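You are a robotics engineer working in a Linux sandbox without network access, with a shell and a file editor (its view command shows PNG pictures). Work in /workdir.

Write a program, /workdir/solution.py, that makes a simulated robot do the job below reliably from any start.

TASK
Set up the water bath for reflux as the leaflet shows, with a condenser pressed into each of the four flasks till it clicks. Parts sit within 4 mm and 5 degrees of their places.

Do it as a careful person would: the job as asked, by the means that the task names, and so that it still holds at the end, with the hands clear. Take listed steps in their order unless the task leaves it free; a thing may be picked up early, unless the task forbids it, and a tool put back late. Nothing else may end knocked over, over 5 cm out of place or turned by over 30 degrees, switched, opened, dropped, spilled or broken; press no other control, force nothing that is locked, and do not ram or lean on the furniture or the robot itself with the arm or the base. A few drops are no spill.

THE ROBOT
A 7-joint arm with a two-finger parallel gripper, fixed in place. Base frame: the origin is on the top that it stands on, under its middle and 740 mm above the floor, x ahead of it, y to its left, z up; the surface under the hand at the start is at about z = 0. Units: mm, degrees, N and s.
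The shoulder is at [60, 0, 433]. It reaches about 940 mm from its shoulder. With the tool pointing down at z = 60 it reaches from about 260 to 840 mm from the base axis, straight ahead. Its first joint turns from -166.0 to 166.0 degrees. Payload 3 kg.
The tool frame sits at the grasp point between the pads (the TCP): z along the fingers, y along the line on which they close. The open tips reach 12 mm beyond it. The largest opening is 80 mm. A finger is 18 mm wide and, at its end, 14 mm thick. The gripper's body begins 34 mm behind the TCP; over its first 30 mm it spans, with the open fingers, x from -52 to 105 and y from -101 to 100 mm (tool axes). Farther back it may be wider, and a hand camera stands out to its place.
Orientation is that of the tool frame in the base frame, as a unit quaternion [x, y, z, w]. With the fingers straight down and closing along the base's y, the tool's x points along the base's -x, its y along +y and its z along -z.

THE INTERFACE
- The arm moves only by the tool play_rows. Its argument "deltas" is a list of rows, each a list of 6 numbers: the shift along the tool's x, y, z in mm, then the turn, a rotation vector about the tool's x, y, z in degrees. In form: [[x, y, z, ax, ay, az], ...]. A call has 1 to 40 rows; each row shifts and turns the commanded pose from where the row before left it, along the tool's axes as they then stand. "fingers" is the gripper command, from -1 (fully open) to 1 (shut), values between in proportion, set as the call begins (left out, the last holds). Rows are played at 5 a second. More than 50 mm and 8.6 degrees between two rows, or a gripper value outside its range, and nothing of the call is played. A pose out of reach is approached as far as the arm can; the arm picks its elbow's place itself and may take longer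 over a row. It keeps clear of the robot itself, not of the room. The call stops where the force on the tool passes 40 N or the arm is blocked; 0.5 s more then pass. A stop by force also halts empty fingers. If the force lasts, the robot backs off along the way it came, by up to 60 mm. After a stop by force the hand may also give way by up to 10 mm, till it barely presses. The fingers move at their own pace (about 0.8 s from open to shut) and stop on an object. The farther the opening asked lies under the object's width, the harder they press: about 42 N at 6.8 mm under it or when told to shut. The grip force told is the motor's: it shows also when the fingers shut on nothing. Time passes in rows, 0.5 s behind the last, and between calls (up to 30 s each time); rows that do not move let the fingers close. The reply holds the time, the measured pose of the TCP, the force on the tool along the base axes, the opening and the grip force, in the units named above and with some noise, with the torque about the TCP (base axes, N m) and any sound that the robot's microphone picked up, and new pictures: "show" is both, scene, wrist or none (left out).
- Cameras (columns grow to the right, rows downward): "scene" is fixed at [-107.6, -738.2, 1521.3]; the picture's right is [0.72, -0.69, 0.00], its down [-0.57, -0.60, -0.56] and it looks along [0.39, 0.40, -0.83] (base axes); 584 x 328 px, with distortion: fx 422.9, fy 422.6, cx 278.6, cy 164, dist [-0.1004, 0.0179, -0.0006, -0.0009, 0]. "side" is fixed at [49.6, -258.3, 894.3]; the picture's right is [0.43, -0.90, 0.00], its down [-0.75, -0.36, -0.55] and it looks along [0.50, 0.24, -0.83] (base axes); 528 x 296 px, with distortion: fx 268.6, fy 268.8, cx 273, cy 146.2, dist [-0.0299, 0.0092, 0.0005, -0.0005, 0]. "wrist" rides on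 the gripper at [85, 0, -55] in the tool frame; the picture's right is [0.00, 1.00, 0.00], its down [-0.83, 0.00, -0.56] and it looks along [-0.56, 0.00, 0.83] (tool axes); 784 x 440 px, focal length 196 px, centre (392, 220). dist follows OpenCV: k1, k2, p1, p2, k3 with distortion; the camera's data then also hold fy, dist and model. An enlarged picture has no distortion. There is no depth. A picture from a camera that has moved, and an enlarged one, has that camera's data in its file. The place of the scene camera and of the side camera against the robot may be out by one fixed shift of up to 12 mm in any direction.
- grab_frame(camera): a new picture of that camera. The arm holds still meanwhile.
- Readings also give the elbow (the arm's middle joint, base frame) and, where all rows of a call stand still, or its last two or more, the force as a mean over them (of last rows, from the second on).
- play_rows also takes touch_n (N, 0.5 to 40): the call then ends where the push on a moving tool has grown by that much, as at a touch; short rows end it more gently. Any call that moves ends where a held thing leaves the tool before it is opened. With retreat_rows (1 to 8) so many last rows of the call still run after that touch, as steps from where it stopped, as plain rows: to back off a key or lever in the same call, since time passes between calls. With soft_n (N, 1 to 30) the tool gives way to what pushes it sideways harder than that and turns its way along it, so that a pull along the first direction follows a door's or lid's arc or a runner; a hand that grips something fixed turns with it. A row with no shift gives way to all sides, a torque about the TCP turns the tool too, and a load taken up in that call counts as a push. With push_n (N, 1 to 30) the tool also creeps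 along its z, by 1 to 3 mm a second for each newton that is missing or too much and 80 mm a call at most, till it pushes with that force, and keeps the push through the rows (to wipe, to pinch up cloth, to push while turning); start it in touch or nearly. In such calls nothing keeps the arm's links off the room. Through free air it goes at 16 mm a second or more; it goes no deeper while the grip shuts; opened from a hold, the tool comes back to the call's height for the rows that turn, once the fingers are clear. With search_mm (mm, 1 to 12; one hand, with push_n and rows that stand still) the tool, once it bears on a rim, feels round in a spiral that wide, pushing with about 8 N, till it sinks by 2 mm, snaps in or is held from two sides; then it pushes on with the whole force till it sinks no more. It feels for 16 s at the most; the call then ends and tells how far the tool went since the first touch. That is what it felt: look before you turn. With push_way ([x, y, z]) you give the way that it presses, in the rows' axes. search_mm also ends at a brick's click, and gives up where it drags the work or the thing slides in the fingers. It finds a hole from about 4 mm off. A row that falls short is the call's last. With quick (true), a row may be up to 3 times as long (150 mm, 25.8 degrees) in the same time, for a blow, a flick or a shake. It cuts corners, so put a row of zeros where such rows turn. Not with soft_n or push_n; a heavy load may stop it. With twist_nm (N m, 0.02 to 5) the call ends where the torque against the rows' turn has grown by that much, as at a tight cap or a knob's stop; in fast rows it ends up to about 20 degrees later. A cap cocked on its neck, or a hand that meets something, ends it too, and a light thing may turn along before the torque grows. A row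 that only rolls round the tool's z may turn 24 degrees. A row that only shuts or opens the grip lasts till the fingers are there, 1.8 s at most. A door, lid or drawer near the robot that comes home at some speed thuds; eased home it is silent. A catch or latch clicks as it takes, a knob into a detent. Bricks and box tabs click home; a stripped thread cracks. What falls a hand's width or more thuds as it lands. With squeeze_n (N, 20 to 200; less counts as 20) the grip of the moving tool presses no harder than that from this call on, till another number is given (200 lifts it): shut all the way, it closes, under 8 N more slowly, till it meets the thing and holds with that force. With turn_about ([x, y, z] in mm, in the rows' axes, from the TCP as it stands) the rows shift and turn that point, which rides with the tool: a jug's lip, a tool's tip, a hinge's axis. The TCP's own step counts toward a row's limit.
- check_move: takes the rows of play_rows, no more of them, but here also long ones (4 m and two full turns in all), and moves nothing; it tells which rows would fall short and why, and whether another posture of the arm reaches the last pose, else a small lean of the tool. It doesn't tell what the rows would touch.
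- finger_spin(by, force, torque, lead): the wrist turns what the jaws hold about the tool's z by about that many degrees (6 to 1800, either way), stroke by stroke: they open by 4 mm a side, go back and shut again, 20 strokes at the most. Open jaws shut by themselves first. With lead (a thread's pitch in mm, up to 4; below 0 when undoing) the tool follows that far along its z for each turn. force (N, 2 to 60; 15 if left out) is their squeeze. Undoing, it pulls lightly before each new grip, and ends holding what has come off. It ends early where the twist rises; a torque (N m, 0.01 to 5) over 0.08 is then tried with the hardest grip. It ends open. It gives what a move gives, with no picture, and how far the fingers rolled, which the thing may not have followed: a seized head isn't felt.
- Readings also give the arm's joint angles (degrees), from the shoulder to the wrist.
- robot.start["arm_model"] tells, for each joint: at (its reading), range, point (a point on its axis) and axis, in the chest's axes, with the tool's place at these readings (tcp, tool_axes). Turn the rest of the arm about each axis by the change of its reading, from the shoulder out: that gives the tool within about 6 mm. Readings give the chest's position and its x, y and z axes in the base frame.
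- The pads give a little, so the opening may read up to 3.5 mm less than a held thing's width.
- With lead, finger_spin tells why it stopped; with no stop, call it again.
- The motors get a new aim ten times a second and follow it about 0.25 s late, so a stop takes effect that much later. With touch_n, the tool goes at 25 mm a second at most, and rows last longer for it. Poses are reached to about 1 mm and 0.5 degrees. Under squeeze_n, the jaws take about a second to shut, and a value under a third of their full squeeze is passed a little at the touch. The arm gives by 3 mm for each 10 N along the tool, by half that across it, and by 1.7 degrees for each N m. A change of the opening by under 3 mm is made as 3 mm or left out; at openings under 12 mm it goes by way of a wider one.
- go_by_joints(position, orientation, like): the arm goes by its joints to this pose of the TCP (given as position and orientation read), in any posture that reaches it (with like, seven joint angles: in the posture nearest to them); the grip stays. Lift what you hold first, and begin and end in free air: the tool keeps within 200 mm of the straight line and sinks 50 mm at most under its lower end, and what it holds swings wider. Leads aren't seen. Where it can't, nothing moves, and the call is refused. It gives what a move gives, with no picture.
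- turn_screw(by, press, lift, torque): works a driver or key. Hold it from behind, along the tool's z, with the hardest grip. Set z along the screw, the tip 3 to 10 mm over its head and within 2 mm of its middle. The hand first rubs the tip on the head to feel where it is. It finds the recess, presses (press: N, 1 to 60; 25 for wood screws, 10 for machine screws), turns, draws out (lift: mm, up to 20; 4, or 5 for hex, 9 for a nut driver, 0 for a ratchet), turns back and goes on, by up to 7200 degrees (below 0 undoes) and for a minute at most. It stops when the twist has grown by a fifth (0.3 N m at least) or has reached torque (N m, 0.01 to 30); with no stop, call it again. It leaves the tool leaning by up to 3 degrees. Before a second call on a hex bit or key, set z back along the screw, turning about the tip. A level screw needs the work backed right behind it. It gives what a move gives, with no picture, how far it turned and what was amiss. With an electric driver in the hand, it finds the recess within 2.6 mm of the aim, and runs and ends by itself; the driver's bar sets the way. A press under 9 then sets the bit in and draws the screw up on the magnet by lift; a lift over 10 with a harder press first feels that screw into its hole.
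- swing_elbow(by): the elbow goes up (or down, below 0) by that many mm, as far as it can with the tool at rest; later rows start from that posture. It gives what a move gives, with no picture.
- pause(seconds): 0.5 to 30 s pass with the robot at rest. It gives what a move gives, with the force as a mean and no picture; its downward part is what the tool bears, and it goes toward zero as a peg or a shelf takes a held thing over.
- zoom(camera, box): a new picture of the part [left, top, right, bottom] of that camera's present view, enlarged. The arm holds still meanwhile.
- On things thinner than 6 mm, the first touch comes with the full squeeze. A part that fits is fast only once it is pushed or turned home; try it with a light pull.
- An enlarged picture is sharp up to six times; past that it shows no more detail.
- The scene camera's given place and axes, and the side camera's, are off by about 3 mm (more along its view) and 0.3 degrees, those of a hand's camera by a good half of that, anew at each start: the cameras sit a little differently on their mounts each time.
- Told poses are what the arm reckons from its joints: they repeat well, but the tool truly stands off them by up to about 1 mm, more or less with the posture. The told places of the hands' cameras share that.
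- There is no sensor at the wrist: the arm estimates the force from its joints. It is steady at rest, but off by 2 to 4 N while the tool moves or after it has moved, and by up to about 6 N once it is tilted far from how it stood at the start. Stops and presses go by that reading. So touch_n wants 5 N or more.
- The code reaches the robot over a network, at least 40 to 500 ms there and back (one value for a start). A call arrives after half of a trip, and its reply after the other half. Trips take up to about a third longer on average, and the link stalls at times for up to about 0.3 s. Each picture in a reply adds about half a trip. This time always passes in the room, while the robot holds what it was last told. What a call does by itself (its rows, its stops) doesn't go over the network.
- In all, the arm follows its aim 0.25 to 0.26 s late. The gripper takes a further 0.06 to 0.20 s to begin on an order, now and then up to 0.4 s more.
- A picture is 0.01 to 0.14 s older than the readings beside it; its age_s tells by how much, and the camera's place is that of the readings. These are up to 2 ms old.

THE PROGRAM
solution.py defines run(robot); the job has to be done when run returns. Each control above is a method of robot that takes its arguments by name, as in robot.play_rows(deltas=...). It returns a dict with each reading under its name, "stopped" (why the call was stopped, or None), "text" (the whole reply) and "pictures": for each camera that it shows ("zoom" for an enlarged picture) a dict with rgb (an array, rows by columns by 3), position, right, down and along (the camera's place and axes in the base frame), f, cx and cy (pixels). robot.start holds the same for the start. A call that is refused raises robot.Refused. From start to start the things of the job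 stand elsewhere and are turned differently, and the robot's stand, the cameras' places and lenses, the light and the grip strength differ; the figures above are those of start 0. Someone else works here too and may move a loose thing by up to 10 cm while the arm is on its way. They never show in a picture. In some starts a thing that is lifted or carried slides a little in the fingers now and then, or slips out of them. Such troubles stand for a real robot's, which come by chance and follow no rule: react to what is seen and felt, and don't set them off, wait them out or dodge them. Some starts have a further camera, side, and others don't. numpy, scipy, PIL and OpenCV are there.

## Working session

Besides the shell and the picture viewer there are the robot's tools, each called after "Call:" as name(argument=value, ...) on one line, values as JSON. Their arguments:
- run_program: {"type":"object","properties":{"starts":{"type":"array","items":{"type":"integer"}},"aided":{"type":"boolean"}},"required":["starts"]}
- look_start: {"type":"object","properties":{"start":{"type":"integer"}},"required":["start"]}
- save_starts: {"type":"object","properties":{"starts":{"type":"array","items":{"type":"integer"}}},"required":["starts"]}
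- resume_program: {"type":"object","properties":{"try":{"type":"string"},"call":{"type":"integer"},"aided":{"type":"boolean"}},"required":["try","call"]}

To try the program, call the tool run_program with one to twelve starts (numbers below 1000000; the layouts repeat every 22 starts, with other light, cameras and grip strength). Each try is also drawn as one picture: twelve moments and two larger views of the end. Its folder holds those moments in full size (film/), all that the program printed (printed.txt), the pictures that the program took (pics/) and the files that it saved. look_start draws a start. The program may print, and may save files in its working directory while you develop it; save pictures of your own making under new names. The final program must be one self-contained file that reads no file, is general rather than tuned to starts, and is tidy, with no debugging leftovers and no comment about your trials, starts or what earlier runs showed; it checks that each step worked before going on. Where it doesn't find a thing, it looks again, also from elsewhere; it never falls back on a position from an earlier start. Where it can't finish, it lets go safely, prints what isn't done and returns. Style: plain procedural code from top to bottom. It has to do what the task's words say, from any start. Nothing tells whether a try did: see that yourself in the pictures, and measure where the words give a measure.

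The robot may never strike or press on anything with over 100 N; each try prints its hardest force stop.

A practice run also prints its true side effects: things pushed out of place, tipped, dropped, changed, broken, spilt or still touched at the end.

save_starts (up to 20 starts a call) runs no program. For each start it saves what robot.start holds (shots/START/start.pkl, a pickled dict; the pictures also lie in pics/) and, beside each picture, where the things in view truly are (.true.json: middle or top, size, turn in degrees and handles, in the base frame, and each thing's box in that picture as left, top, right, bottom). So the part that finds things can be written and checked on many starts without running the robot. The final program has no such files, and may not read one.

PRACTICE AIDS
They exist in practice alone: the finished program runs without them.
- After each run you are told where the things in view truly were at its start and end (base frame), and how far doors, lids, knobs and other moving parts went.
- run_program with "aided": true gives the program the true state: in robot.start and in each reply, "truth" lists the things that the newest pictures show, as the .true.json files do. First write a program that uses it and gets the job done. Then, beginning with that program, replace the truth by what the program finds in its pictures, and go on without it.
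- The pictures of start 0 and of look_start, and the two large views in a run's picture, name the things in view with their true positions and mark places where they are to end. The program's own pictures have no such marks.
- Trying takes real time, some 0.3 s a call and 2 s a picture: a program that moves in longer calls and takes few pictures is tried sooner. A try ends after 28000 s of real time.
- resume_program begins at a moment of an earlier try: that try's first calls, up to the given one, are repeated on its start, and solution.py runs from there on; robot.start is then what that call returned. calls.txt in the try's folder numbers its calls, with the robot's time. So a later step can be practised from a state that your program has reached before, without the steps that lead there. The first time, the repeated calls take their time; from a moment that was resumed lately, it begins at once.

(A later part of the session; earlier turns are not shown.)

```bash
cd /workdir; ls; ls runs | tail -30; wc -l dev/*.py
```

```text
__pycache__
dev
dev_old1
dev_old2
pics
runs
shots
solution.py
start0
summary.txt
v
009_start13
009_start17
009_start4
009_start5
010_start5
011_start5
012_start5
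013_start5
014_start22
014_start23
014_start32
014_start33
014_start35
014_start40
015_start22
015_start33
015_start35
015_start40
016_start33
016_start45
016_start46
016_start47
016_start48
016_start49
016_start50
016_start51
016_start52
016_start53
016_start54
016_start58
    25 dev/c1.py
    15 dev/c2.py
    20 dev/c3.py
    37 dev/c4.py
    13 dev/e1.py
    29 dev/e2.py
    32 dev/e3.py
    20 dev/e4.py
    21 dev/e5.py
     9 dev/full.py
    80 dev/g1.py
    14 dev/g2.py
     8 dev/g3.py
    13 dev/g4.py
    25 dev/g5.py
    16 dev/g6.py
    27 dev/g7.py
    47 dev/lib0.py
    95 dev/log.py
    10 dev/m1.py
    20 dev/m2.py
    28 dev/m3.py
    11 dev/m4.py
    20 dev/m5.py
     6 dev/m6.py
    12 dev/mont.py
   100 dev/p1_base.py
   406 dev/p2_vision.py
   180 dev/p3_arm.py
   156 dev/p3b_plan.py
   117 dev/p4_move.py
   115 dev/p5_stock.py
   289 dev/p6_job.py
    26 dev/q1.py
    16 dev/q2.py
    14 dev/q3.py
    35 dev/rect.py
     9 dev/show.py
     9 dev/show2.py
     8 dev/state.py
     4 dev/sub.py
    37 dev/t1.py
    39 dev/vt.py
  2213 total
```

```bash
cd /workdir; cat dev/p1_base.py dev/p3_arm.py dev/p3b_plan.py
```

```text
"""Sets up the water bath for reflux in the leaflet's order: rack, four flasks, cover,
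thermometer and four rings, four condensers.

Units are mm, degrees and N. Frames are 4 x 4 matrices. The frame of a part lies under its
middle. A pose of the hand is (x, y, z, yaw, tilt), and its jaws always close level.
"""
import cv2
import numpy as np
from scipy.spatial.transform import Rotation

# ---------------------------------------------------------------- the parts

RIM = 104.0                                  # height of the bath's rim
FLOOR = 26.0                                 # height of the bath's floor
BATH_OUT = (111.3, 103.4)                    # half sizes of the rim
BATH_IN = (98.2, 90.2)
SEATS = [(44.0, 44.0), (-44.0, 44.0), (44.0, -44.0), (-44.0, -44.0)]
PORT = (0.0, 76.0)                           # the thermometer's hole in the cover
# What the holder holds: the kind, its place along the holder and the height of its foot.
SLOTS = [("condenser", x, 36.0) for x in (-105.0, -55.0, -5.0, 45.0)] + [("thermometer", 100.0, 10.0)]

# Solids: (x, y, half length or radius, half width or None for a cylinder, foot, top).
SOLIDS = {
    "bath": [(104.5, 0, 6.5, 103, 0, RIM), (-104.5, 0, 6.5, 103, 0, RIM),
             (0, 96.5, 111, 6.5, 0, RIM), (0, -96.5, 111, 6.5, 0, RIM)],
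    "leaflet": [(0, 335 + 8 * k, 330, 100 - 8 * k, 0, 33 * k + 33) for k in range(8)],
    "rack": [(0, 0, 96, 88, 0, 12), (0, 0, 8, None, 12, 72)],
    "cover": [(0, 0, 107, 99, 0, 9), (0, 0, 10, None, 9, 36)],
    "flask": [(0, 0, 32, None, 0, 28), (0, 0, 27, None, 28, 50), (0, 0, 21, None, 50, 70),
              (0, 0, 15.5, None, 70, 110)],
    "ring": [(0, 0, 39, None, 0, 8), (0, 0, 22, None, 8, 23)],
    "holder": [(0, 0, 130, 40, 0, 62)],
    "condenser": [(0, 0, 11, None, 0, 26), (0, 0, 15, None, 26, 38), (0, 0, 12, None, 38, 142),
                  (0, 0, 10, None, 142, 176)],
    "thermometer": [(0, 0, 9, None, 52, 72), (0, 0, 4.5, None, 0, 181)],
}

# ---------------------------------------------------------------- frames

UPRIGHT = np.diag([-1.0, 1.0, -1.0])


def turn(axis, degrees):
    """The rotation matrices about x (0), y (1) or z (2) for one angle or an array of them."""
    a = np.radians(np.asarray(degrees, float))
    i, j = (axis + 1) % 3, (axis + 2) % 3
    out = np.zeros(a.shape + (3, 3))
    out[..., axis, axis] = 1
    out[..., i, i] = out[..., j, j] = np.cos(a)
    out[..., j, i] = np.sin(a)
    out[..., i, j] = -np.sin(a)
    return out


def frame(position, rotation=np.eye(3)):
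    position = np.asarray(position, float)
    out = np.zeros(position.shape[:-1] + (4, 4))
    out[..., :3, :3] = rotation
    out[..., :3, 3] = position
    out[..., 3, 3] = 1
    return out


def level_frame(x, y, z, yaw=0.0):
    return frame([x, y, z], turn(2, yaw))


def nudge(six):
    """A small shift (mm) and turn (degrees) as a frame."""
    return frame(six[:3], Rotation.from_rotvec(six[3:], degrees=True).as_matrix())


def carry_points(frames, points):
    return np.asarray(points, float) @ np.swapaxes(frames[..., :3, :3], -1, -2) + frames[..., None, :3, 3]


def yaw_of(f):
    return np.degrees(np.arctan2(f[1, 0], f[0, 0]))


def lean_of(f):
    return np.degrees(np.arccos(min(1.0, abs(f[2, 2]))))


def wrap(degrees, period=360.0):
    return (degrees + period / 2) % period - period / 2


def heading(degrees):
    a = np.radians(degrees)
    return np.stack([np.cos(a), np.sin(a), 0 * a], -1)


def tool_frame(pose):
    """With no tilt the fingers point down and the camera looks towards `yaw`; a tilt above
    zero swings the fingers that way too."""
    pose = np.asarray(pose, float)
    return frame(pose[..., :3], turn(2, pose[..., 3]) @ turn(1, -pose[..., 4]) @ UPRIGHT)


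# ---------------------------------------------------------------- the arm and what is in its way

SHOULDER = np.array([60.0, 0.0, 433.0])
LINKS = [(0, 333, 0), (0, 0, -90), (0, 316, 90), (82.5, 0, 90), (-82.5, 384, -90), (0, 0, 90), (88, 0, 90)]
JOINT_SIGN = np.array([1, 1, 1, -1, 1, -1, 1])
JOINT_ZERO = np.array([0, 0, 0, 0, 0, 180, 45])
JOINT_LOW = np.array([-160, -62, -80, 31, -110, -29, -204])        # the ranges that are used
JOINT_HIGH = np.array([160, 97, 80, 171, 110, 170, 114])
# Balls round the forearm and the wrist: the link, the middle in its frame, the radius.
ARM_BALLS = np.array([
    (3, 0, 0, 30, 62), (3, -82, 90, 0, 60), (4, 0, 0, -220, 62), (4, 0, 55, -170, 46), (4, 0, 80, -110, 34),
    (4, 0, 88, -55, 36), (4, 0, 0, 0, 57), (4, 0, 40, 0, 54), (4, 0, 80, 0, 53), (5, 44, 10, 0, 52),
    (5, 88, 0, 0, 50), (5, 88, 35, 0, 50), (6, 0, 0, 75, 47), (6, 40, 40, 82, 32), (6, 58, 58, 82, 28)], float)
# The bench and the robot's stand, in the form of SOLIDS: plate, pedestal, foot, column and pole.
STAND = [(0, 0, 2000, 2000, -50, 0), (-25, 38, 177, 170, 68, 100), (0, 0, 112, None, 0, 68),
         (5, 0, 105, 98, 100, 240), (60, 0, 76, None, 100, 500), (-150, 150, 35, None, 100, 1500)]


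def link_frames(joints):
    """The frames of the seven links and of the tool, for an array of postures."""
    angles = joints * JOINT_SIGN + JOINT_ZERO
    frames = [level_frame(60, 0, 100)]
    for i, (a, d, twist) in enumerate(LINKS):
        fixed = frame([a, 0, 0], turn(0, twist)) @ level_frame(0, 0, d)
        frames.append(frames[-1] @ fixed @ frame(np.zeros((len(joints), 3)), turn(2, angles[:, i])))
    return np.stack(frames[1:] + [frames[-1] @ level_frame(0, 0, 207, 135)], 1)


def solve_joints(joints, tools, rounds):
    """Moves each posture, as little as may be, till the tool is at its frame; tells which got there."""
    joints = np.clip(joints, JOINT_LOW, JOINT_HIGH).astype(float)
    for left in range(rounds, -1, -1):
        frames = link_frames(joints)
        tool = frames[:, 7]
        twist = Rotation.from_matrix(tools[:, :3, :3] @ np.swapaxes(tool[:, :3, :3], 1, 2)).as_rotvec()
        error = np.c_[tools[:, :3, 3] - tool[:, :3, 3], 200 * twist]
        there = np.linalg.norm(error, axis=1) < 0.7
        if not left or there.all():
            return joints, there
        axes = frames[:, :7, :3, 2] * JOINT_SIGN[:, None]
        slopes = np.concatenate([np.cross(axes, tool[:, None, :3, 3] - frames[:, :7, :3, 3]), 200 * axes], -1)
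        for _ in range(2):
            pull = np.linalg.solve(np.swapaxes(slopes, 1, 2) @ slopes + 40 * np.eye(6), error[..., None])
            step = np.degrees(slopes @ pull)[..., 0]
            slopes = slopes * ~(((joints >= JOINT_HIGH) & (step > 0)) | ((joints <= JOINT_LOW) & (step < 0)))[..., None]
        step *= np.minimum(1, 20 / (np.abs(step).max(1, keepdims=True) + 1e-9))
        joints = np.clip(joints + step, JOINT_LOW, JOINT_HIGH)


def bearing(points):
    """The direction of points from the shoulder."""
    return np.degrees(np.arctan2(points[..., 1], points[..., 0] - SHOULDER[0]))


def radius_of(points):
    return np.hypot(points[..., 0] - SHOULDER[0], points[..., 1])


def yaws_at(point, step):
    """The yaws that the wrist can take at a point."""
    return bearing(np.asarray(point, float)) + np.arange(-105, 196, step)


def postures(poses, swing=0.0):
    """Postures with the elbow up, swung to one side by about `swing`; and which poses they reach."""
    seeds = np.zeros((len(poses), 7))
    far = np.clip((radius_of(poses) - 300) / 550, 0, 1)
    seeds[:, 0] = bearing(poses) - 0.6 * swing * (1 - far)
    seeds[:, 1] = 5 + 55 * far
    seeds[:, 2] = swing
    seeds[:, 3] = 145 - 75 * far
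    seeds[:, 4] = -swing * far
    seeds[:, 5] = 35
    seeds[:, 6] = bearing(poses) - poses[:, 3]
    return solve_joints(seeds, tool_frame(poses), 30)


def strain(joints):
    """A cost for postures that are twisted or near the ends of the joints."""
    room = np.minimum(joints - JOINT_LOW, JOINT_HIGH - joints)
    return (np.maximum(1 - room / [15, 12, 15, 18, 30, 15, 20], 0) ** 2).sum(1) * 14 + np.abs(joints[:, [2, 4]]).sum(1) * 0.06


def block_points(x, y, z, pitch=9.0):
    """Points on the faces of a block, given by its ranges."""
    ticks = [np.linspace(a, b, int(np.ceil(abs(b - a) / pitch)) + 1) for a, b in (x, y, z)]
    points = np.stack(np.meshgrid(*ticks), -1).reshape(-1, 3)
    return points[np.isclose(points[..., None], np.array([x, y, z], float)).any((1, 2))]


def hand_points(gap):
    """Points on the hand, in the tool's frame: body, side box, camera with its bracket, fingers."""
    body = block_points((-1, 1), (-102, 102), (-34, -100))
    body = np.vstack([body, block_points((-0.5, 0.5), (-102, 102), (-34, -34))])
    body[:, 0] *= np.interp(-body[:, 2], [34, 100], [20, 32])
    camera = carry_points(CAMERA_IN_TOOL, block_points((-14, 14), (-14, 14), (-25, 0)))
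    blocks = [body, block_points((-53, -31), (-16, 16), (-43, -80)), camera, block_points((30, 75), (-7, 7), (-70, -92), 14)]
    for s in (-1, 1):
        blocks.append(block_points((-9, 9), (s * gap / 2, s * (gap / 2 + 14)), (12, -8)))
        blocks.append(block_points((-10, 10), (s * (gap / 2 + 6), s * (gap / 2 + 26)), (-17, -34)))
    return np.vstack(blocks)


def part_points(kind):
    """Points on a part, in its own frame."""
    points = []
    for x, y, a, b, foot, top in SOLIDS[kind]:
        if b is None:
            points += [heading(np.arange(0, 360, 30.0)) * a + [x, y, z] for z in np.linspace(foot, top, int((top - foot) / 15) + 2)]
        else:
            points.append(block_points((x - a, x + a), (y - b, y + b), (foot, top), 12.0))
    return np.vstack(points)


def solids_of(things, stand=True):
    """The solids of some things, as (frame, solid)."""
    solids = [(np.eye(4), solid) for solid in STAND] if stand else []
    return solids + [(thing["place"], solid) for thing in things for solid in SOLIDS[thing["kind"]]]


def clearance(points, solids, radii=0.0, enough=40.0):
    """For each set of points or balls (sets x points x 3), its least distance to the solids."""
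    flat = points.reshape(-1, 3)
    radii = np.broadcast_to(radii, points.shape[:2]).ravel()
    least = np.full(len(flat), enough)
    low = flat[:, 2] - radii
    for place, (x, y, a, b, foot, top) in solids:
        middle = place[:3, 3] + place[:3, :3] @ [x, y, (foot + top) / 2]
        size = np.hypot(a, b or 0) + (top - foot) / 2 * abs(1 - place[2, 2] ** 2) ** 0.5 + enough + radii.max()
        near = np.flatnonzero(low < middle[2] + (top - foot) / 2 + a * abs(1 - place[2, 2] ** 2) ** 0.5 + enough)
        near = near[(np.abs(flat[near, :2] - middle[:2]) < size).all(1)]
        local = np.abs((flat[near] - middle) @ place[:3, :3])
        if b is None:
            out = np.c_[np.hypot(local[:, 0], local[:, 1]) - a, local[:, 2] - (top - foot) / 2]
        else:
            out = local - [a, b, (top - foot) / 2]
        distance = np.linalg.norm(np.maximum(out, 0), axis=1) + np.minimum(out.max(1), 0)
        least[near] = np.minimum(least[near], distance - radii[near])
    return least.reshape(points.shape[:2]).min(1)


def hand_clearance(poses, gap, solids):
    return clearance(carry_points(tool_frame(poses), hand_points(gap)), solids)


def arm_clearance(joints, solids):
    frames = link_frames(joints)[:, ARM_BALLS[:, 0].astype(int)]
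    middles = (frames[..., :3, :3] @ ARM_BALLS[:, 1:4, None])[..., 0] + frames[..., :3, 3]
    return clearance(middles, solids, ARM_BALLS[:, 4])


def along(waypoints, step, turn_step):
    """Poses along straight legs between waypoints, without the first."""
    poses = []
    for a, b in zip(waypoints, waypoints[1:]):
        a, b = np.asarray(a, float), np.asarray(b, float)
        n = int(max(np.linalg.norm(b[:3] - a[:3]) / step, np.linalg.norm(b[3:] - a[3:]) / turn_step)) + 1
        poses.append(np.linspace(a, b, n + 1)[1:])
    return np.vstack(poses)


def follow(joints, waypoints):
    """The postures that the arm takes along a way, or None where it cannot follow."""
    taken = [np.asarray(joints, float)]
    for pose in along(waypoints, 40, 12):
        solved, there = solve_joints(taken[-1][None], tool_frame(pose[None]), 8)
        if not there[0] or np.abs(solved[0] - taken[-1]).max() > 35:
            return None
        taken.append(solved[0])
    return np.array(taken)


def raised(pose, by):
    return np.asarray(pose, float) + [0, 0, by, 0, 0]


def at_height(pose, z):
    return np.r_[pose[:2], z, pose[3:]]


# ---------------------------------------------------------------- planning a part's way

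HIGH = 385.0                                 # the fingers clear everything from this height on
PAD = 3.0                                    # the pads' middle lies this far beyond the tool's origin
STANDOFF = 60.0                              # a part is looked at from this far over its grip
# For each kind: its width where it is held, the jaws' opening round it, the heights at which it
# can be held (the best first), the lift that frees it, and the height over its place in the bath
# at which it is looked at in the hand.
HOLD = {"rack": dict(width=16, gap=44, heights=(62, 66), free=10, hover=104),
        "flask": dict(width=28, gap=54, heights=(93, 97), free=10, hover=95),
        "cover": dict(width=20, gap=44, heights=(26, 30), free=10, hover=62),
        "ring": dict(width=44, gap=62, heights=(20, 22), free=10, hover=120),
        "thermometer": dict(width=7, gap=26, heights=(162, 169, 176), free=62, hover=75),
        "condenser": dict(width=18, gap=38, heights=(158, 164), free=36, hover=75)}


def grip_poses(place, grips):
    """The hand's poses on a part. A grip is (yaw, tilt, the height of the pads on the
    part, how far they stop short of its axis)."""
    yaws, tilts, heights, short = np.asarray(grips, float).T
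    poses = np.c_[place[:3, 3] - (short * np.sign(tilts))[:, None] * heading(yaws), yaws, tilts]
    poses[:, :3] += heights[:, None] * place[:3, 2] - PAD * tool_frame(poses)[:, :3, 2]
    return poses


def rate(kind, place, grips, solids):
    """The costs of grips on a part at a place, endless where they cannot be had, and their postures."""
    poses, gap = grip_poses(place, grips), HOLD[kind]["gap"]
    cost, best, room = np.full(len(poses), np.inf), np.zeros((len(poses), 7)), np.full(len(poses), np.nan)
    for swing in (0, 35, -35):
        left = np.flatnonzero(~(room < -1.5))
        if not len(left):
            break
        joints, there = postures(poses[left], swing)
        left, joints = left[there], joints[there]
        new = left[np.isnan(room[left])]
        if len(new):
            own = hand_clearance(poses[new], gap, [(place, solid) for solid in SOLIDS[kind]])
            room[new] = np.where(own > 0.8, hand_clearance(poses[new], gap, solids), -np.inf)
        if len(left):
            least = np.minimum(room[left], arm_clearance(joints, solids) - 3)
            price = np.where(least >= -1.5, strain(joints) + 160 / np.maximum(least + 3, 1), np.inf)
            better = price < cost[left]
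            cost[left[better]], best[left[better]] = price[better], joints[better]
    return cost, best


def room_at(poses, points, solids):
    """The clearance of points that ride with the tool, for each pose."""
    return clearance(carry_points(tool_frame(poses), points), solids)


def passable(joints, way, points, solids, margin):
    """Whether the arm can follow a way with room to spare."""
    if room_at(along(way, 12, 5), points, solids).min() < margin:
        return False
    taken = follow(joints, way)
    return taken is not None and arm_clearance(taken, solids).min() > min(margin, arm_clearance(taken[:1], solids)[0] - 2)


def climb(pose, joints, points, solids):
    """Ever higher ways from a pose, each with its last posture: straight up, or aside where that is barred."""
    around = [np.array((x, y, 0)) for x in (-1, 0, 1) for y in (-1, 0, 1) if x or y]
    steps = around + [2 * step + (0, 0, 2) for step in around + [np.zeros(3, int)]]
    spin = turn(2, bearing(pose))
    room = min(room_at(pose[None], points, solids)[0], arm_clearance(joints[None], solids)[0])
    queue, seen, top = [(0.0, [pose], joints, np.zeros(3, int), room)], set(), -np.inf
    for _ in range(120):
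        if not queue or top > 500:
            return
        queue.sort(key=lambda entry: -entry[0])
        cost, way, joints, cell, room = queue.pop()
        if way[-1][2] > top:
            top = way[-1][2]
            yield way, joints
        new = np.array([step for step in steps if tuple(cell + step) not in seen])
        if not len(new):
            continue
        seen.update(tuple(cell + step) for step in new)
        poses = way[-1] + np.c_[10 * new @ spin.T, np.zeros((len(new), 2))]
        solved, there = solve_joints(np.tile(joints, (len(new), 1)), tool_frame(poses), 8)
        rooms = np.min([room_at(poses, points, solids), room_at((poses + way[-1]) / 2, points, solids),
                        arm_clearance(solved, solids)], 0)
        for i in np.flatnonzero(there & (rooms > min(7, room - 1.5)) & (np.abs(solved - joints).max(1) < 20)):
            straight = len(way) > 1 and np.allclose(np.cross(way[-1][:3] - way[-2][:3], poses[i, :3] - way[-1][:3]), 0)
            queue.append((cost + 0.5 * np.hypot(*new[i, :2]) - new[i, 2] + 4 / max(rooms[i], 4),
                          way[:len(way) - straight] + [poses[i]], solved[i], cell + new[i], max(room, rooms[i])))


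def way_in(kind, pose, joints, solids):
    """The open hand's way from on high down to over a grip, and the posture that it starts from."""
    points, over = hand_points(HOLD[kind]["gap"]), raised(pose, STANDOFF)
    if passable(joints, [pose, over], points, solids, min(8, room_at(pose[None], points, solids)[0] - 1.5)):
        for way, top in climb(over, follow(joints, [pose, over])[-1], points, solids):
            if way[-1][2] >= HIGH:
                return way[::-1], top
    return None, None


def way_across(kind, place, start, end, joints, solids):
    """The lowest way on which a part gets from its place to over the hand's pose `end`."""
    hold = HOLD[kind]
    points = np.vstack([hand_points(hold["width"]), carry_points(np.linalg.inv(tool_frame(start)) @ place, part_points(kind))])
    clear, over = raised(start, hold["free"]), raised(end, hold["hover"])
    taken = follow(joints, [start, clear])
    for way, top in climb(clear, taken[-1], points, solids) if taken is not None else ():
        cross = [at_height(over, max(way[-1][2], over[2])), over]
        if passable(top, way[-1:] + cross[:1], points, solids, 16) and room_at(along(cross, 12, 5), points, solids).min() > 5:
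            return way + cross
    return None


def pairings(part, goal, tilt, solids):
    """The grips of one tilt that serve both at a part's place and at a goal, as (cost, grip at
    the place, grip at the goal, posture at the place)."""
    kind, place = part["kind"], part["place"]
    heights = HOLD[kind]["heights"]
    yaws = yaws_at(place[:3, 3], 15 if tilt < 15 else 6)
    grips = np.stack(np.meshgrid(yaws, sorted({tilt, -tilt}), heights, (0, 5) if tilt > 15 else 0, indexing="ij"), -1).reshape(-1, 4)
    take, joints = rate(kind, place, grips, solids)
    take += 0.5 * tilt + 0.3 * (grips[:, 1] < -15) * tilt + 6 * np.searchsorted(heights, grips[:, 2]) + grips[:, 3]
    if kind in ROUND:
        swivel, turning = wrap(bearing(goal[:3, 3]) - bearing(place[:3, 3])), 0.03 * np.abs(yaws[:, None] - yaws)
    else:
        swivel, turning = wrap(yaw_of(goal) - yaw_of(place), 180 if kind == "rack" else 360), np.where(np.eye(len(yaws)), 0, np.inf)
    ends = grips + [swivel, 0, 0, 0]
    put = np.full(len(ends), np.inf)
    needed = np.tile(np.isfinite(take).reshape(len(yaws), -1).any(0), len(yaws))
    if needed.any():
        put[needed] = rate(kind, goal, ends[needed], solids)[0]
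    total = put.reshape(1, len(yaws), -1) + turning[..., None]
    cost = take + total.min(1).ravel()
    end_yaws = (yaws + swivel)[total.argmin(1).ravel()]
    return [(cost[i], grips[i], np.r_[end_yaws[i], grips[i, 1:]], joints[i]) for i in np.flatnonzero(np.isfinite(cost))]


def plans(things, part, goal):
    """Ways to take a part to a goal, the best first."""
    kind = part["kind"]
    solids = solids_of([thing for thing in things if thing is not part])
    options = []
    for tilt in (0, 7, 14, 19, 23, 27, 30, 33, 37, 41, 46, 51, 56, np.inf):
        options.sort(key=lambda option: -option[0])
        for _ in range(3 if tilt < np.inf else 25):
            if not options or options[-1][0] > 0.5 * tilt + 32:
                break
            cost, grip, end_grip, joints = options.pop()
            start, end = grip_poses(part["place"], [grip])[0], grip_poses(goal, [end_grip])[0]
            down, top = way_in(kind, start, joints, solids)
            across = down and way_across(kind, part["place"], start, end, joints, solids)
            if across:
                yield {"grip": grip, "down": down, "joints": top, "across": across, "cost": cost, "start": start}
        if tilt < np.inf:
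            options += pairings(part, goal, tilt, solids)
```

```bash
cd /workdir; cat dev/p4_move.py dev/p5_stock.py dev/log.py
```

```text
# ---------------------------------------------------------------- moving and looking


class Trouble(Exception):
    """A step has not worked."""


def heed(job, reply):
    job["reply"] = reply
    job["tool"] = frame(reply["position"], Rotation.from_quat(reply["orientation"]).as_matrix())
    job["joints"] = np.array(reply["joint angles"], float)
    job["clicks"] += any(word in str(reply.get("heard")) for word in ("snap", "click"))
    return reply


def true_pose(job):
    """The pose that the hand is at, with its yaw counted as the wrist has turned."""
    tool = job["tool"]
    yaw = np.degrees(np.arctan2(-tool[0, 1], tool[1, 1]))
    near = job["pose"][3] if "pose" in job else bearing(tool[:3, 3]) - job["joints"][6]
    return np.r_[tool[:3, 3], near + wrap(yaw - near), np.degrees(np.arctan2(tool[:3, 2] @ heading(yaw), -tool[2, 2]))]


def rows_along(start, poses):
    frames = [start] + list(tool_frame(poses))
    steps = [np.linalg.inv(a) @ b for a, b in zip(frames, frames[1:])]
    return [np.r_[s[:3, 3], Rotation.from_matrix(s[:3, :3]).as_rotvec(degrees=True)].tolist() for s in steps]


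def travel(job, waypoints, speed=200.0, **options):
    """Moves the hand through waypoints. Returns why it was stopped, or None."""
    poses = along([job["pose"]] + list(waypoints), speed / 5, min(7.5, speed / 16))
    for first in range(0, len(poses), 40):
        batch = poses[first:first + 40]
        reply = heed(job, job["robot"].play_rows(deltas=rows_along(job["aim"], batch), **options))
        job["pose"], job["aim"] = batch[-1], tool_frame(batch[-1])
        if reply["stopped"] or np.linalg.norm(job["tool"][:3, 3] - batch[-1, :3]) > 12:
            job["pose"], job["aim"] = true_pose(job), job["tool"]
            return reply["stopped"] or "the arm fell short"
    return None


def glide(job, waypoints, speed=200.0, **options):
    """Moves the hand through free air and lets it come to rest."""
    stopped = travel(job, list(waypoints) + [waypoints[-1]], speed, **options)
    if stopped:
        raise Trouble(stopped)


def set_jaws(job, gap):
    travel(job, [job["pose"]], fingers=1 - gap / 40)


def in_reach(job, waypoints):
    rows = rows_along(job["aim"], along([job["pose"]] + list(waypoints), 200, 45))
    text = job["robot"].check_move(deltas=rows[:40])["text"]
    note(job, "check", text=text if "every row is in reach" not in text else None)
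    return "every row is in reach" in text


def swing_to(job, pose, joints):
    """Goes from one high pose to another by the joints."""
    tool = tool_frame(pose)
    try:
        reply = heed(job, job["robot"].go_by_joints(position=tool[:3, 3].tolist(), like=np.asarray(joints).tolist(),
                                                    orientation=Rotation.from_matrix(tool[:3, :3]).as_quat().tolist()))
    except job["robot"].Refused as why:
        raise Trouble(str(why))
    job["pose"], job["aim"] = np.array(pose, float), tool
    if reply["stopped"]:
        job["pose"], job["aim"] = true_pose(job), job["tool"]
        raise Trouble(reply["stopped"])


def snap(job, points=None, zoom=1.0):
    """A picture from the wrist camera: the whole view, or enlarged as far as shows the points."""
    if points is None:
        raw = job["robot"].grab_frame(camera="wrist")["pictures"]["wrist"]
    else:
        lens = job["lens"]
        pixels = project(dict(lens, camera=job["tool"] @ CAMERA_IN_TOOL @ job["mount"]), np.asarray(points, float))[0]
        whole = np.array(lens["hidden"].shape[::-1], float)
        low, high = np.clip(pixels.min(0) - 4, 0, whole), np.clip(pixels.max(0) + 4, 0, whole)
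        half = whole / 2 * np.clip(((high - low) / whole).max(), 1 / 6, 0.95 / zoom)
        middle = np.clip((low + high) / 2, half, whole - half)
        raw = job["robot"].zoom(camera="wrist", box=np.r_[middle - half, middle + half].tolist())["pictures"]["zoom"]
    picture = develop(raw, job["white"], job["mount"], job["bloom"])
    hide_hand(picture, job["reply"]["finger_gap"])
    return picture


def patch(point, half):
    return box_corners(-half, half, -half, half, 0, 0) + point


def view(job, target, slant, yaw=None, height=HIGH):
    """Takes the camera to where it sees a point `slant` degrees from the vertical, looking
    towards `yaw` if that is given and can be done."""
    yaws, tilts, slants = (a.ravel() for a in np.meshgrid(yaws_at(target, 15), [0, -12, -24, 12], slant + np.array([0, 10, 20, -12])))
    poses = np.c_[np.zeros((len(yaws), 2)), np.full(len(yaws), height), yaws, tilts]
    eyes = (tool_frame(poses) @ CAMERA_IN_TOOL)[:, :3, 3]
    back = (eyes[:, 2] - target[2]) * np.tan(np.radians(slants))
    poses[:, :2] = (target - back[:, None] * heading(yaws) - eyes)[:, :2]
    joints, there = postures(poses)
    cost = strain(joints) + np.abs(tilts) * 0.2 + np.abs(slants - slant) * 0.5
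    cost += np.maximum(np.abs(slants - tilts - 22) - 14, 0)
    cost += np.abs(joints - job["joints"]).max(1) * 0.04 if yaw is None else np.abs(wrap(yaws - yaw)) * 0.5
    there &= hand_clearance(poses, 80, solids_of([])) > 20
    for i in np.flatnonzero(there)[np.argsort(cost[there])][:4]:
        try:
            swing_to(job, poses[i], joints[i])
            return heed(job, job["robot"].pause(seconds=0.5))
        except Trouble:
            continue
    raise Trouble("no place to look from is in reach")


# ---------------------------------------------------------------- knowing where things are

LOOSE = {"holder": 1, "rack": 1, "cover": 1, "flask": 4, "ring": 4}       # what stands on the bench


def new_thing(kind, place, **more):
    return {"kind": kind, "place": place, "done": False, "failures": 0, **more}


def things_of(job, kind, done=None):
    return [thing for thing in job["things"] if thing["kind"] == kind and done in (None, thing["done"])]


def apart(a, b):
    """The level distance between two frames."""
    return np.linalg.norm(a[:2, 3] - b[:2, 3])


def behind_others(job, picture, *parts):
    """The picture, with all things but the given parts as what may hide them."""
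    others = [thing for thing in job["things"] if thing["kind"] != "leaflet" and not any(thing is part for part in parts)]
    return dict(picture, solids=solids_of(others))


def find_bath(job):
    """Finds the bath, and from it how the wrist camera sits on its mount."""
    ahead = bearing(job["pose"])
    for side in (0, 45, -45, 90, -90, 135, -135):
        middle = SHOULDER * [1, 1, 0] + 520 * heading(ahead + side)
        try:
            view(job, middle, 15, ahead + side, 480)
            found = detect(snap(job), "bath", middle, 400)
            if found:
                return study_bath(job, found[0][1])
        except Trouble:
            continue
    raise Trouble("the bath was not found")


def study_bath(job, bath):
    top = bath[:3, 3] + [0, 0, RIM]
    pictures = []
    for side in (0, 90, 180, 270):
        view(job, top, 30, yaw_of(bath) + side)
        pictures.append(snap(job, patch(top, 130)))
        if side in (0, 180):
            high = job["pose"]
            glide(job, [np.r_[top[:2], 270, high[3], -10]])
            pictures.append(snap(job, patch(top, 130)))
            glide(job, [high])
    mount, bloom, bath, agree = calibrate(pictures, bath)
    blue = label_side(pictures, bath)
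    note(job, "bath", place=bath, agree=agree, blue=blue, mount=mount[:3, 3], bloom=bloom)
    if agree < 0.5 or abs(blue) < 0.02:
        raise Trouble("this is not the bath")
    job["mount"], job["bloom"] = mount, bloom
    job["bath"] = bath @ level_frame(0, 0, 0, 180 * (blue < 0))
    job["things"] += [new_thing(kind, job["bath"], done=True) for kind in ("bath", "leaflet")]


def follow_holder(job, holder):
    """Puts what stands in the holder at its slots."""
    if not things_of(job, "condenser"):
        job["things"] += [new_thing(kind, None, slot=level_frame(x, 0, foot)) for kind, x, foot in SLOTS]
    for thing in job["things"]:
        if "slot" in thing:
            thing["place"] = holder["place"] @ thing["slot"]


def in_bath(job, place):
    return apart(place, job["bath"]) < 125


def is_vacant(job, kind, place):
    """Whether a part could stand at a place on the bench."""
    footprint = carry_points(place, part_points(kind) * [0.8, 0.8, 0] + [0, 0, 3])
    solids = solids_of([thing for thing in job["things"] if thing["kind"] != "leaflet"], stand=False)
    return clearance(footprint[None], solids)[0] > 0 and not in_bath(job, place)


def take_stock(job, picture, centre, half):
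    """Brings the list of things that wait on the bench up to date with a picture."""
    for thing in list(job["things"]):
        if thing["kind"] in LOOSE and not thing["done"] and np.abs(thing["place"][:2, 3] - centre[:2]).max() < half:
            place, score, shown = refine(behind_others(job, picture, thing), thing["kind"], thing["place"], 5)
            if shown > 0.6 and score > 0.85 * SEARCH[thing["kind"]][4]:
                thing["place"] = place
            elif shown > 0.8:
                job["things"] = [other for other in job["things"] if other is not thing]
    for kind, count in LOOSE.items():
        for score, place in detect(picture, kind, centre, half) if len(things_of(job, kind, True)) < count else ():
            if (len(things_of(job, kind)) < count or score > 0.8) and is_vacant(job, kind, place):
                job["things"].append(new_thing(kind, place))
    for holder in things_of(job, "holder")[-1:]:
        follow_holder(job, holder)
    note(job, "stock", centre=centre, half=half)


def look_at(job, point, slant=24):
    view(job, point, slant)
    take_stock(job, snap(job, patch(point, 220)), point, 240)


def look_round(job, slant=24):
    """Looks at the bench on all sides of the bath till every part is accounted for."""
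    for point in carry_points(job["bath"], [(-260, 0, 0), (290, -40, 0), (0, -190, 0), (260, -200, 0), (260, 120, 0),
                                            (-240, -170, 0), (-240, 130, 0), (430, -60, 0), (-400, 0, 0)]):
        if all(len(things_of(job, kind)) >= count for kind, count in LOOSE.items()):
            return
        try:
            look_at(job, point, slant)
        except Trouble:
            continue




# ---- development only
import pickle, time, traceback
NAMES = {'condenser': 'air condenser', 'cover': 'bath cover', 'thermometer': 'bath thermometer', 'ring': 'cover ring', 'rack': 'flask rack', 'flask': 'reflux flask', 'holder': 'condenser holder'}
LOG = []
OUT = open('log.txt', 'w')
STATE = None


class Spy:
    def __init__(self, robot):
        self.robot, self.start, self.Refused, self.truth, self.raw, self.n = robot, robot.start, robot.Refused, None, None, 0

    def __getattr__(self, name):
        def call(**kw):
            r = getattr(self.robot, name)(**kw)
            self.n += 1
            if r.get('pictures'):
                self.truth = r.get('truth')
                self.raw = dict(list(r['pictures'].values())[0])
            if r.get('stopped') and 'as much as was asked' not in r['stopped']:
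                print('   stop:', self.n, name, r['stopped'][:250], file=OUT)
            for line in r['text'].split('\n'):
                if 'sound' in line.lower() or 'heard' in line.lower():
                    print('   ', self.n, line[:150], file=OUT)
            return r
        return call


def note(job, label, part=None, shoot=False, whole=False, **info):
    spy = job['robot']
    if label == 'check' and info['text'] is None:
        return
    if shoot and (spy.truth or spy.start.get('truth')) is not None:
        p = part['place'] if 'place' not in info else info['place']
        snap(job, None if whole else carry_points(p, part_points(part['kind']) * [1.3, 1.3, 1] - [0, 0, 15]))
    else:
        shoot = False
    s = '%3d %4.0fs %s' % (spy.n, job['reply']['time'], label)
    truth = spy.truth['things'] if isinstance(spy.truth, dict) else spy.truth
    if part is not None:
        s += ' ' + part['kind']
        top = SOLIDS[part['kind']][-1][5] / 2
        mid = (info.get('place', part['place']) @ [0, 0, top, 1])[:3]
        near = [t for t in truth or [] if t['name'] == NAMES[part['kind']]]
        if near and (shoot or label in ('hand', 'hover', 'after', 'sight', 'grip')):
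            t = min(near, key=lambda t: np.linalg.norm(mid - t['centre']))
            s += ' true%s tilt%s err%s' % (np.round(t['centre']).astype(int).tolist(), t['tilt'], (mid - t['centre']).round(1).tolist())
            if part['kind'] not in ROUND:
                s += ' yawerr %.1f' % wrap(yaw_of(info.get('place', part['place'])) - t['yaw'], 180)
        if 'place' in info:
            s += ' lean %.1f' % lean_of(info['place'])
            if label in ('hand', 'hover', 'after', 'sight'):
                s += ' moved%s' % (mid - (part['place'] @ [0, 0, top, 1])[:3]).round(1).tolist()
        if 'goal' in info:
            s += ' togoal%s' % (info['place'][:3, 3] - info['goal'][:3, 3]).round(1).tolist()
        if label in ('grip', 'down', 'press', 'entry', 'set', 'TROUBLE'):
            s += ' gap %.1f F%s lag%s' % (job['reply']['finger_gap'], np.round(job['reply']['contact_force'], 0).tolist(), (job['tool'][:3, 3] - job['aim'][:3, 3]).round(1).tolist())
    elif label == 'stock':
        s += ' ' + ' '.join('%s%d' % (k[:2], len(things_of(job, k, False))) for k in LOOSE)
    elif 'place' in info:
        s += ' %s %.2f' % (info['place'][:3, 3].round(1).tolist(), yaw_of(info['place']))
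    for k, v in info.items():
        if k not in ('place', 'goal', 'centre', 'half', 'height') and v is not None:
            s += ' %s=%s' % (k, ('TOUCH' if 'as much as was asked' in v else v) if isinstance(v, str) else np.round(np.asarray(v, float), 2 if np.size(v) < 4 else 0).tolist())
    print(s, file=OUT, flush=True)
    if label == 'TROUBLE' and part is None:
        print(s[:110])
    raw = dict(spy.raw or {})
    if label in ('hover', 'hand', 'after', 'stock', 'sight') or shoot:
        raw['rgb'] = cv2.imencode('.png', raw['rgb'][..., ::-1])[1]
    else:
        raw = None
    LOG.append(dict({k: v for k, v in info.items() if k not in ("mount", "bloom")}, label=label, n=spy.n, raw=raw, truth=truth, part=part and dict(part), things=[dict(t) for t in job['things']], reply={k: v for k, v in job['reply'].items() if k != 'pictures'},
                    **{k: job[k] for k in ('tool', 'aim', 'pose', 'mount', 'bloom', 'white', 'joints')}))


plain_run = run


def run(robot):
    try:
        if STATE:
            job = dict(pickle.loads(bytes.fromhex(STATE)), robot=Spy(robot), clicks=0)
            job['robot'].n = job['n']
            job['lens']['hidden'] = np.zeros((440, 784), np.uint8)
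            heed(job, robot.start)
            set_up(job)
            rise(job)
        else:
            plain_run(Spy(robot))
    except Exception:
        print(traceback.format_exc())
    pickle.dump(LOG, open('log.pkl', 'wb'))
```

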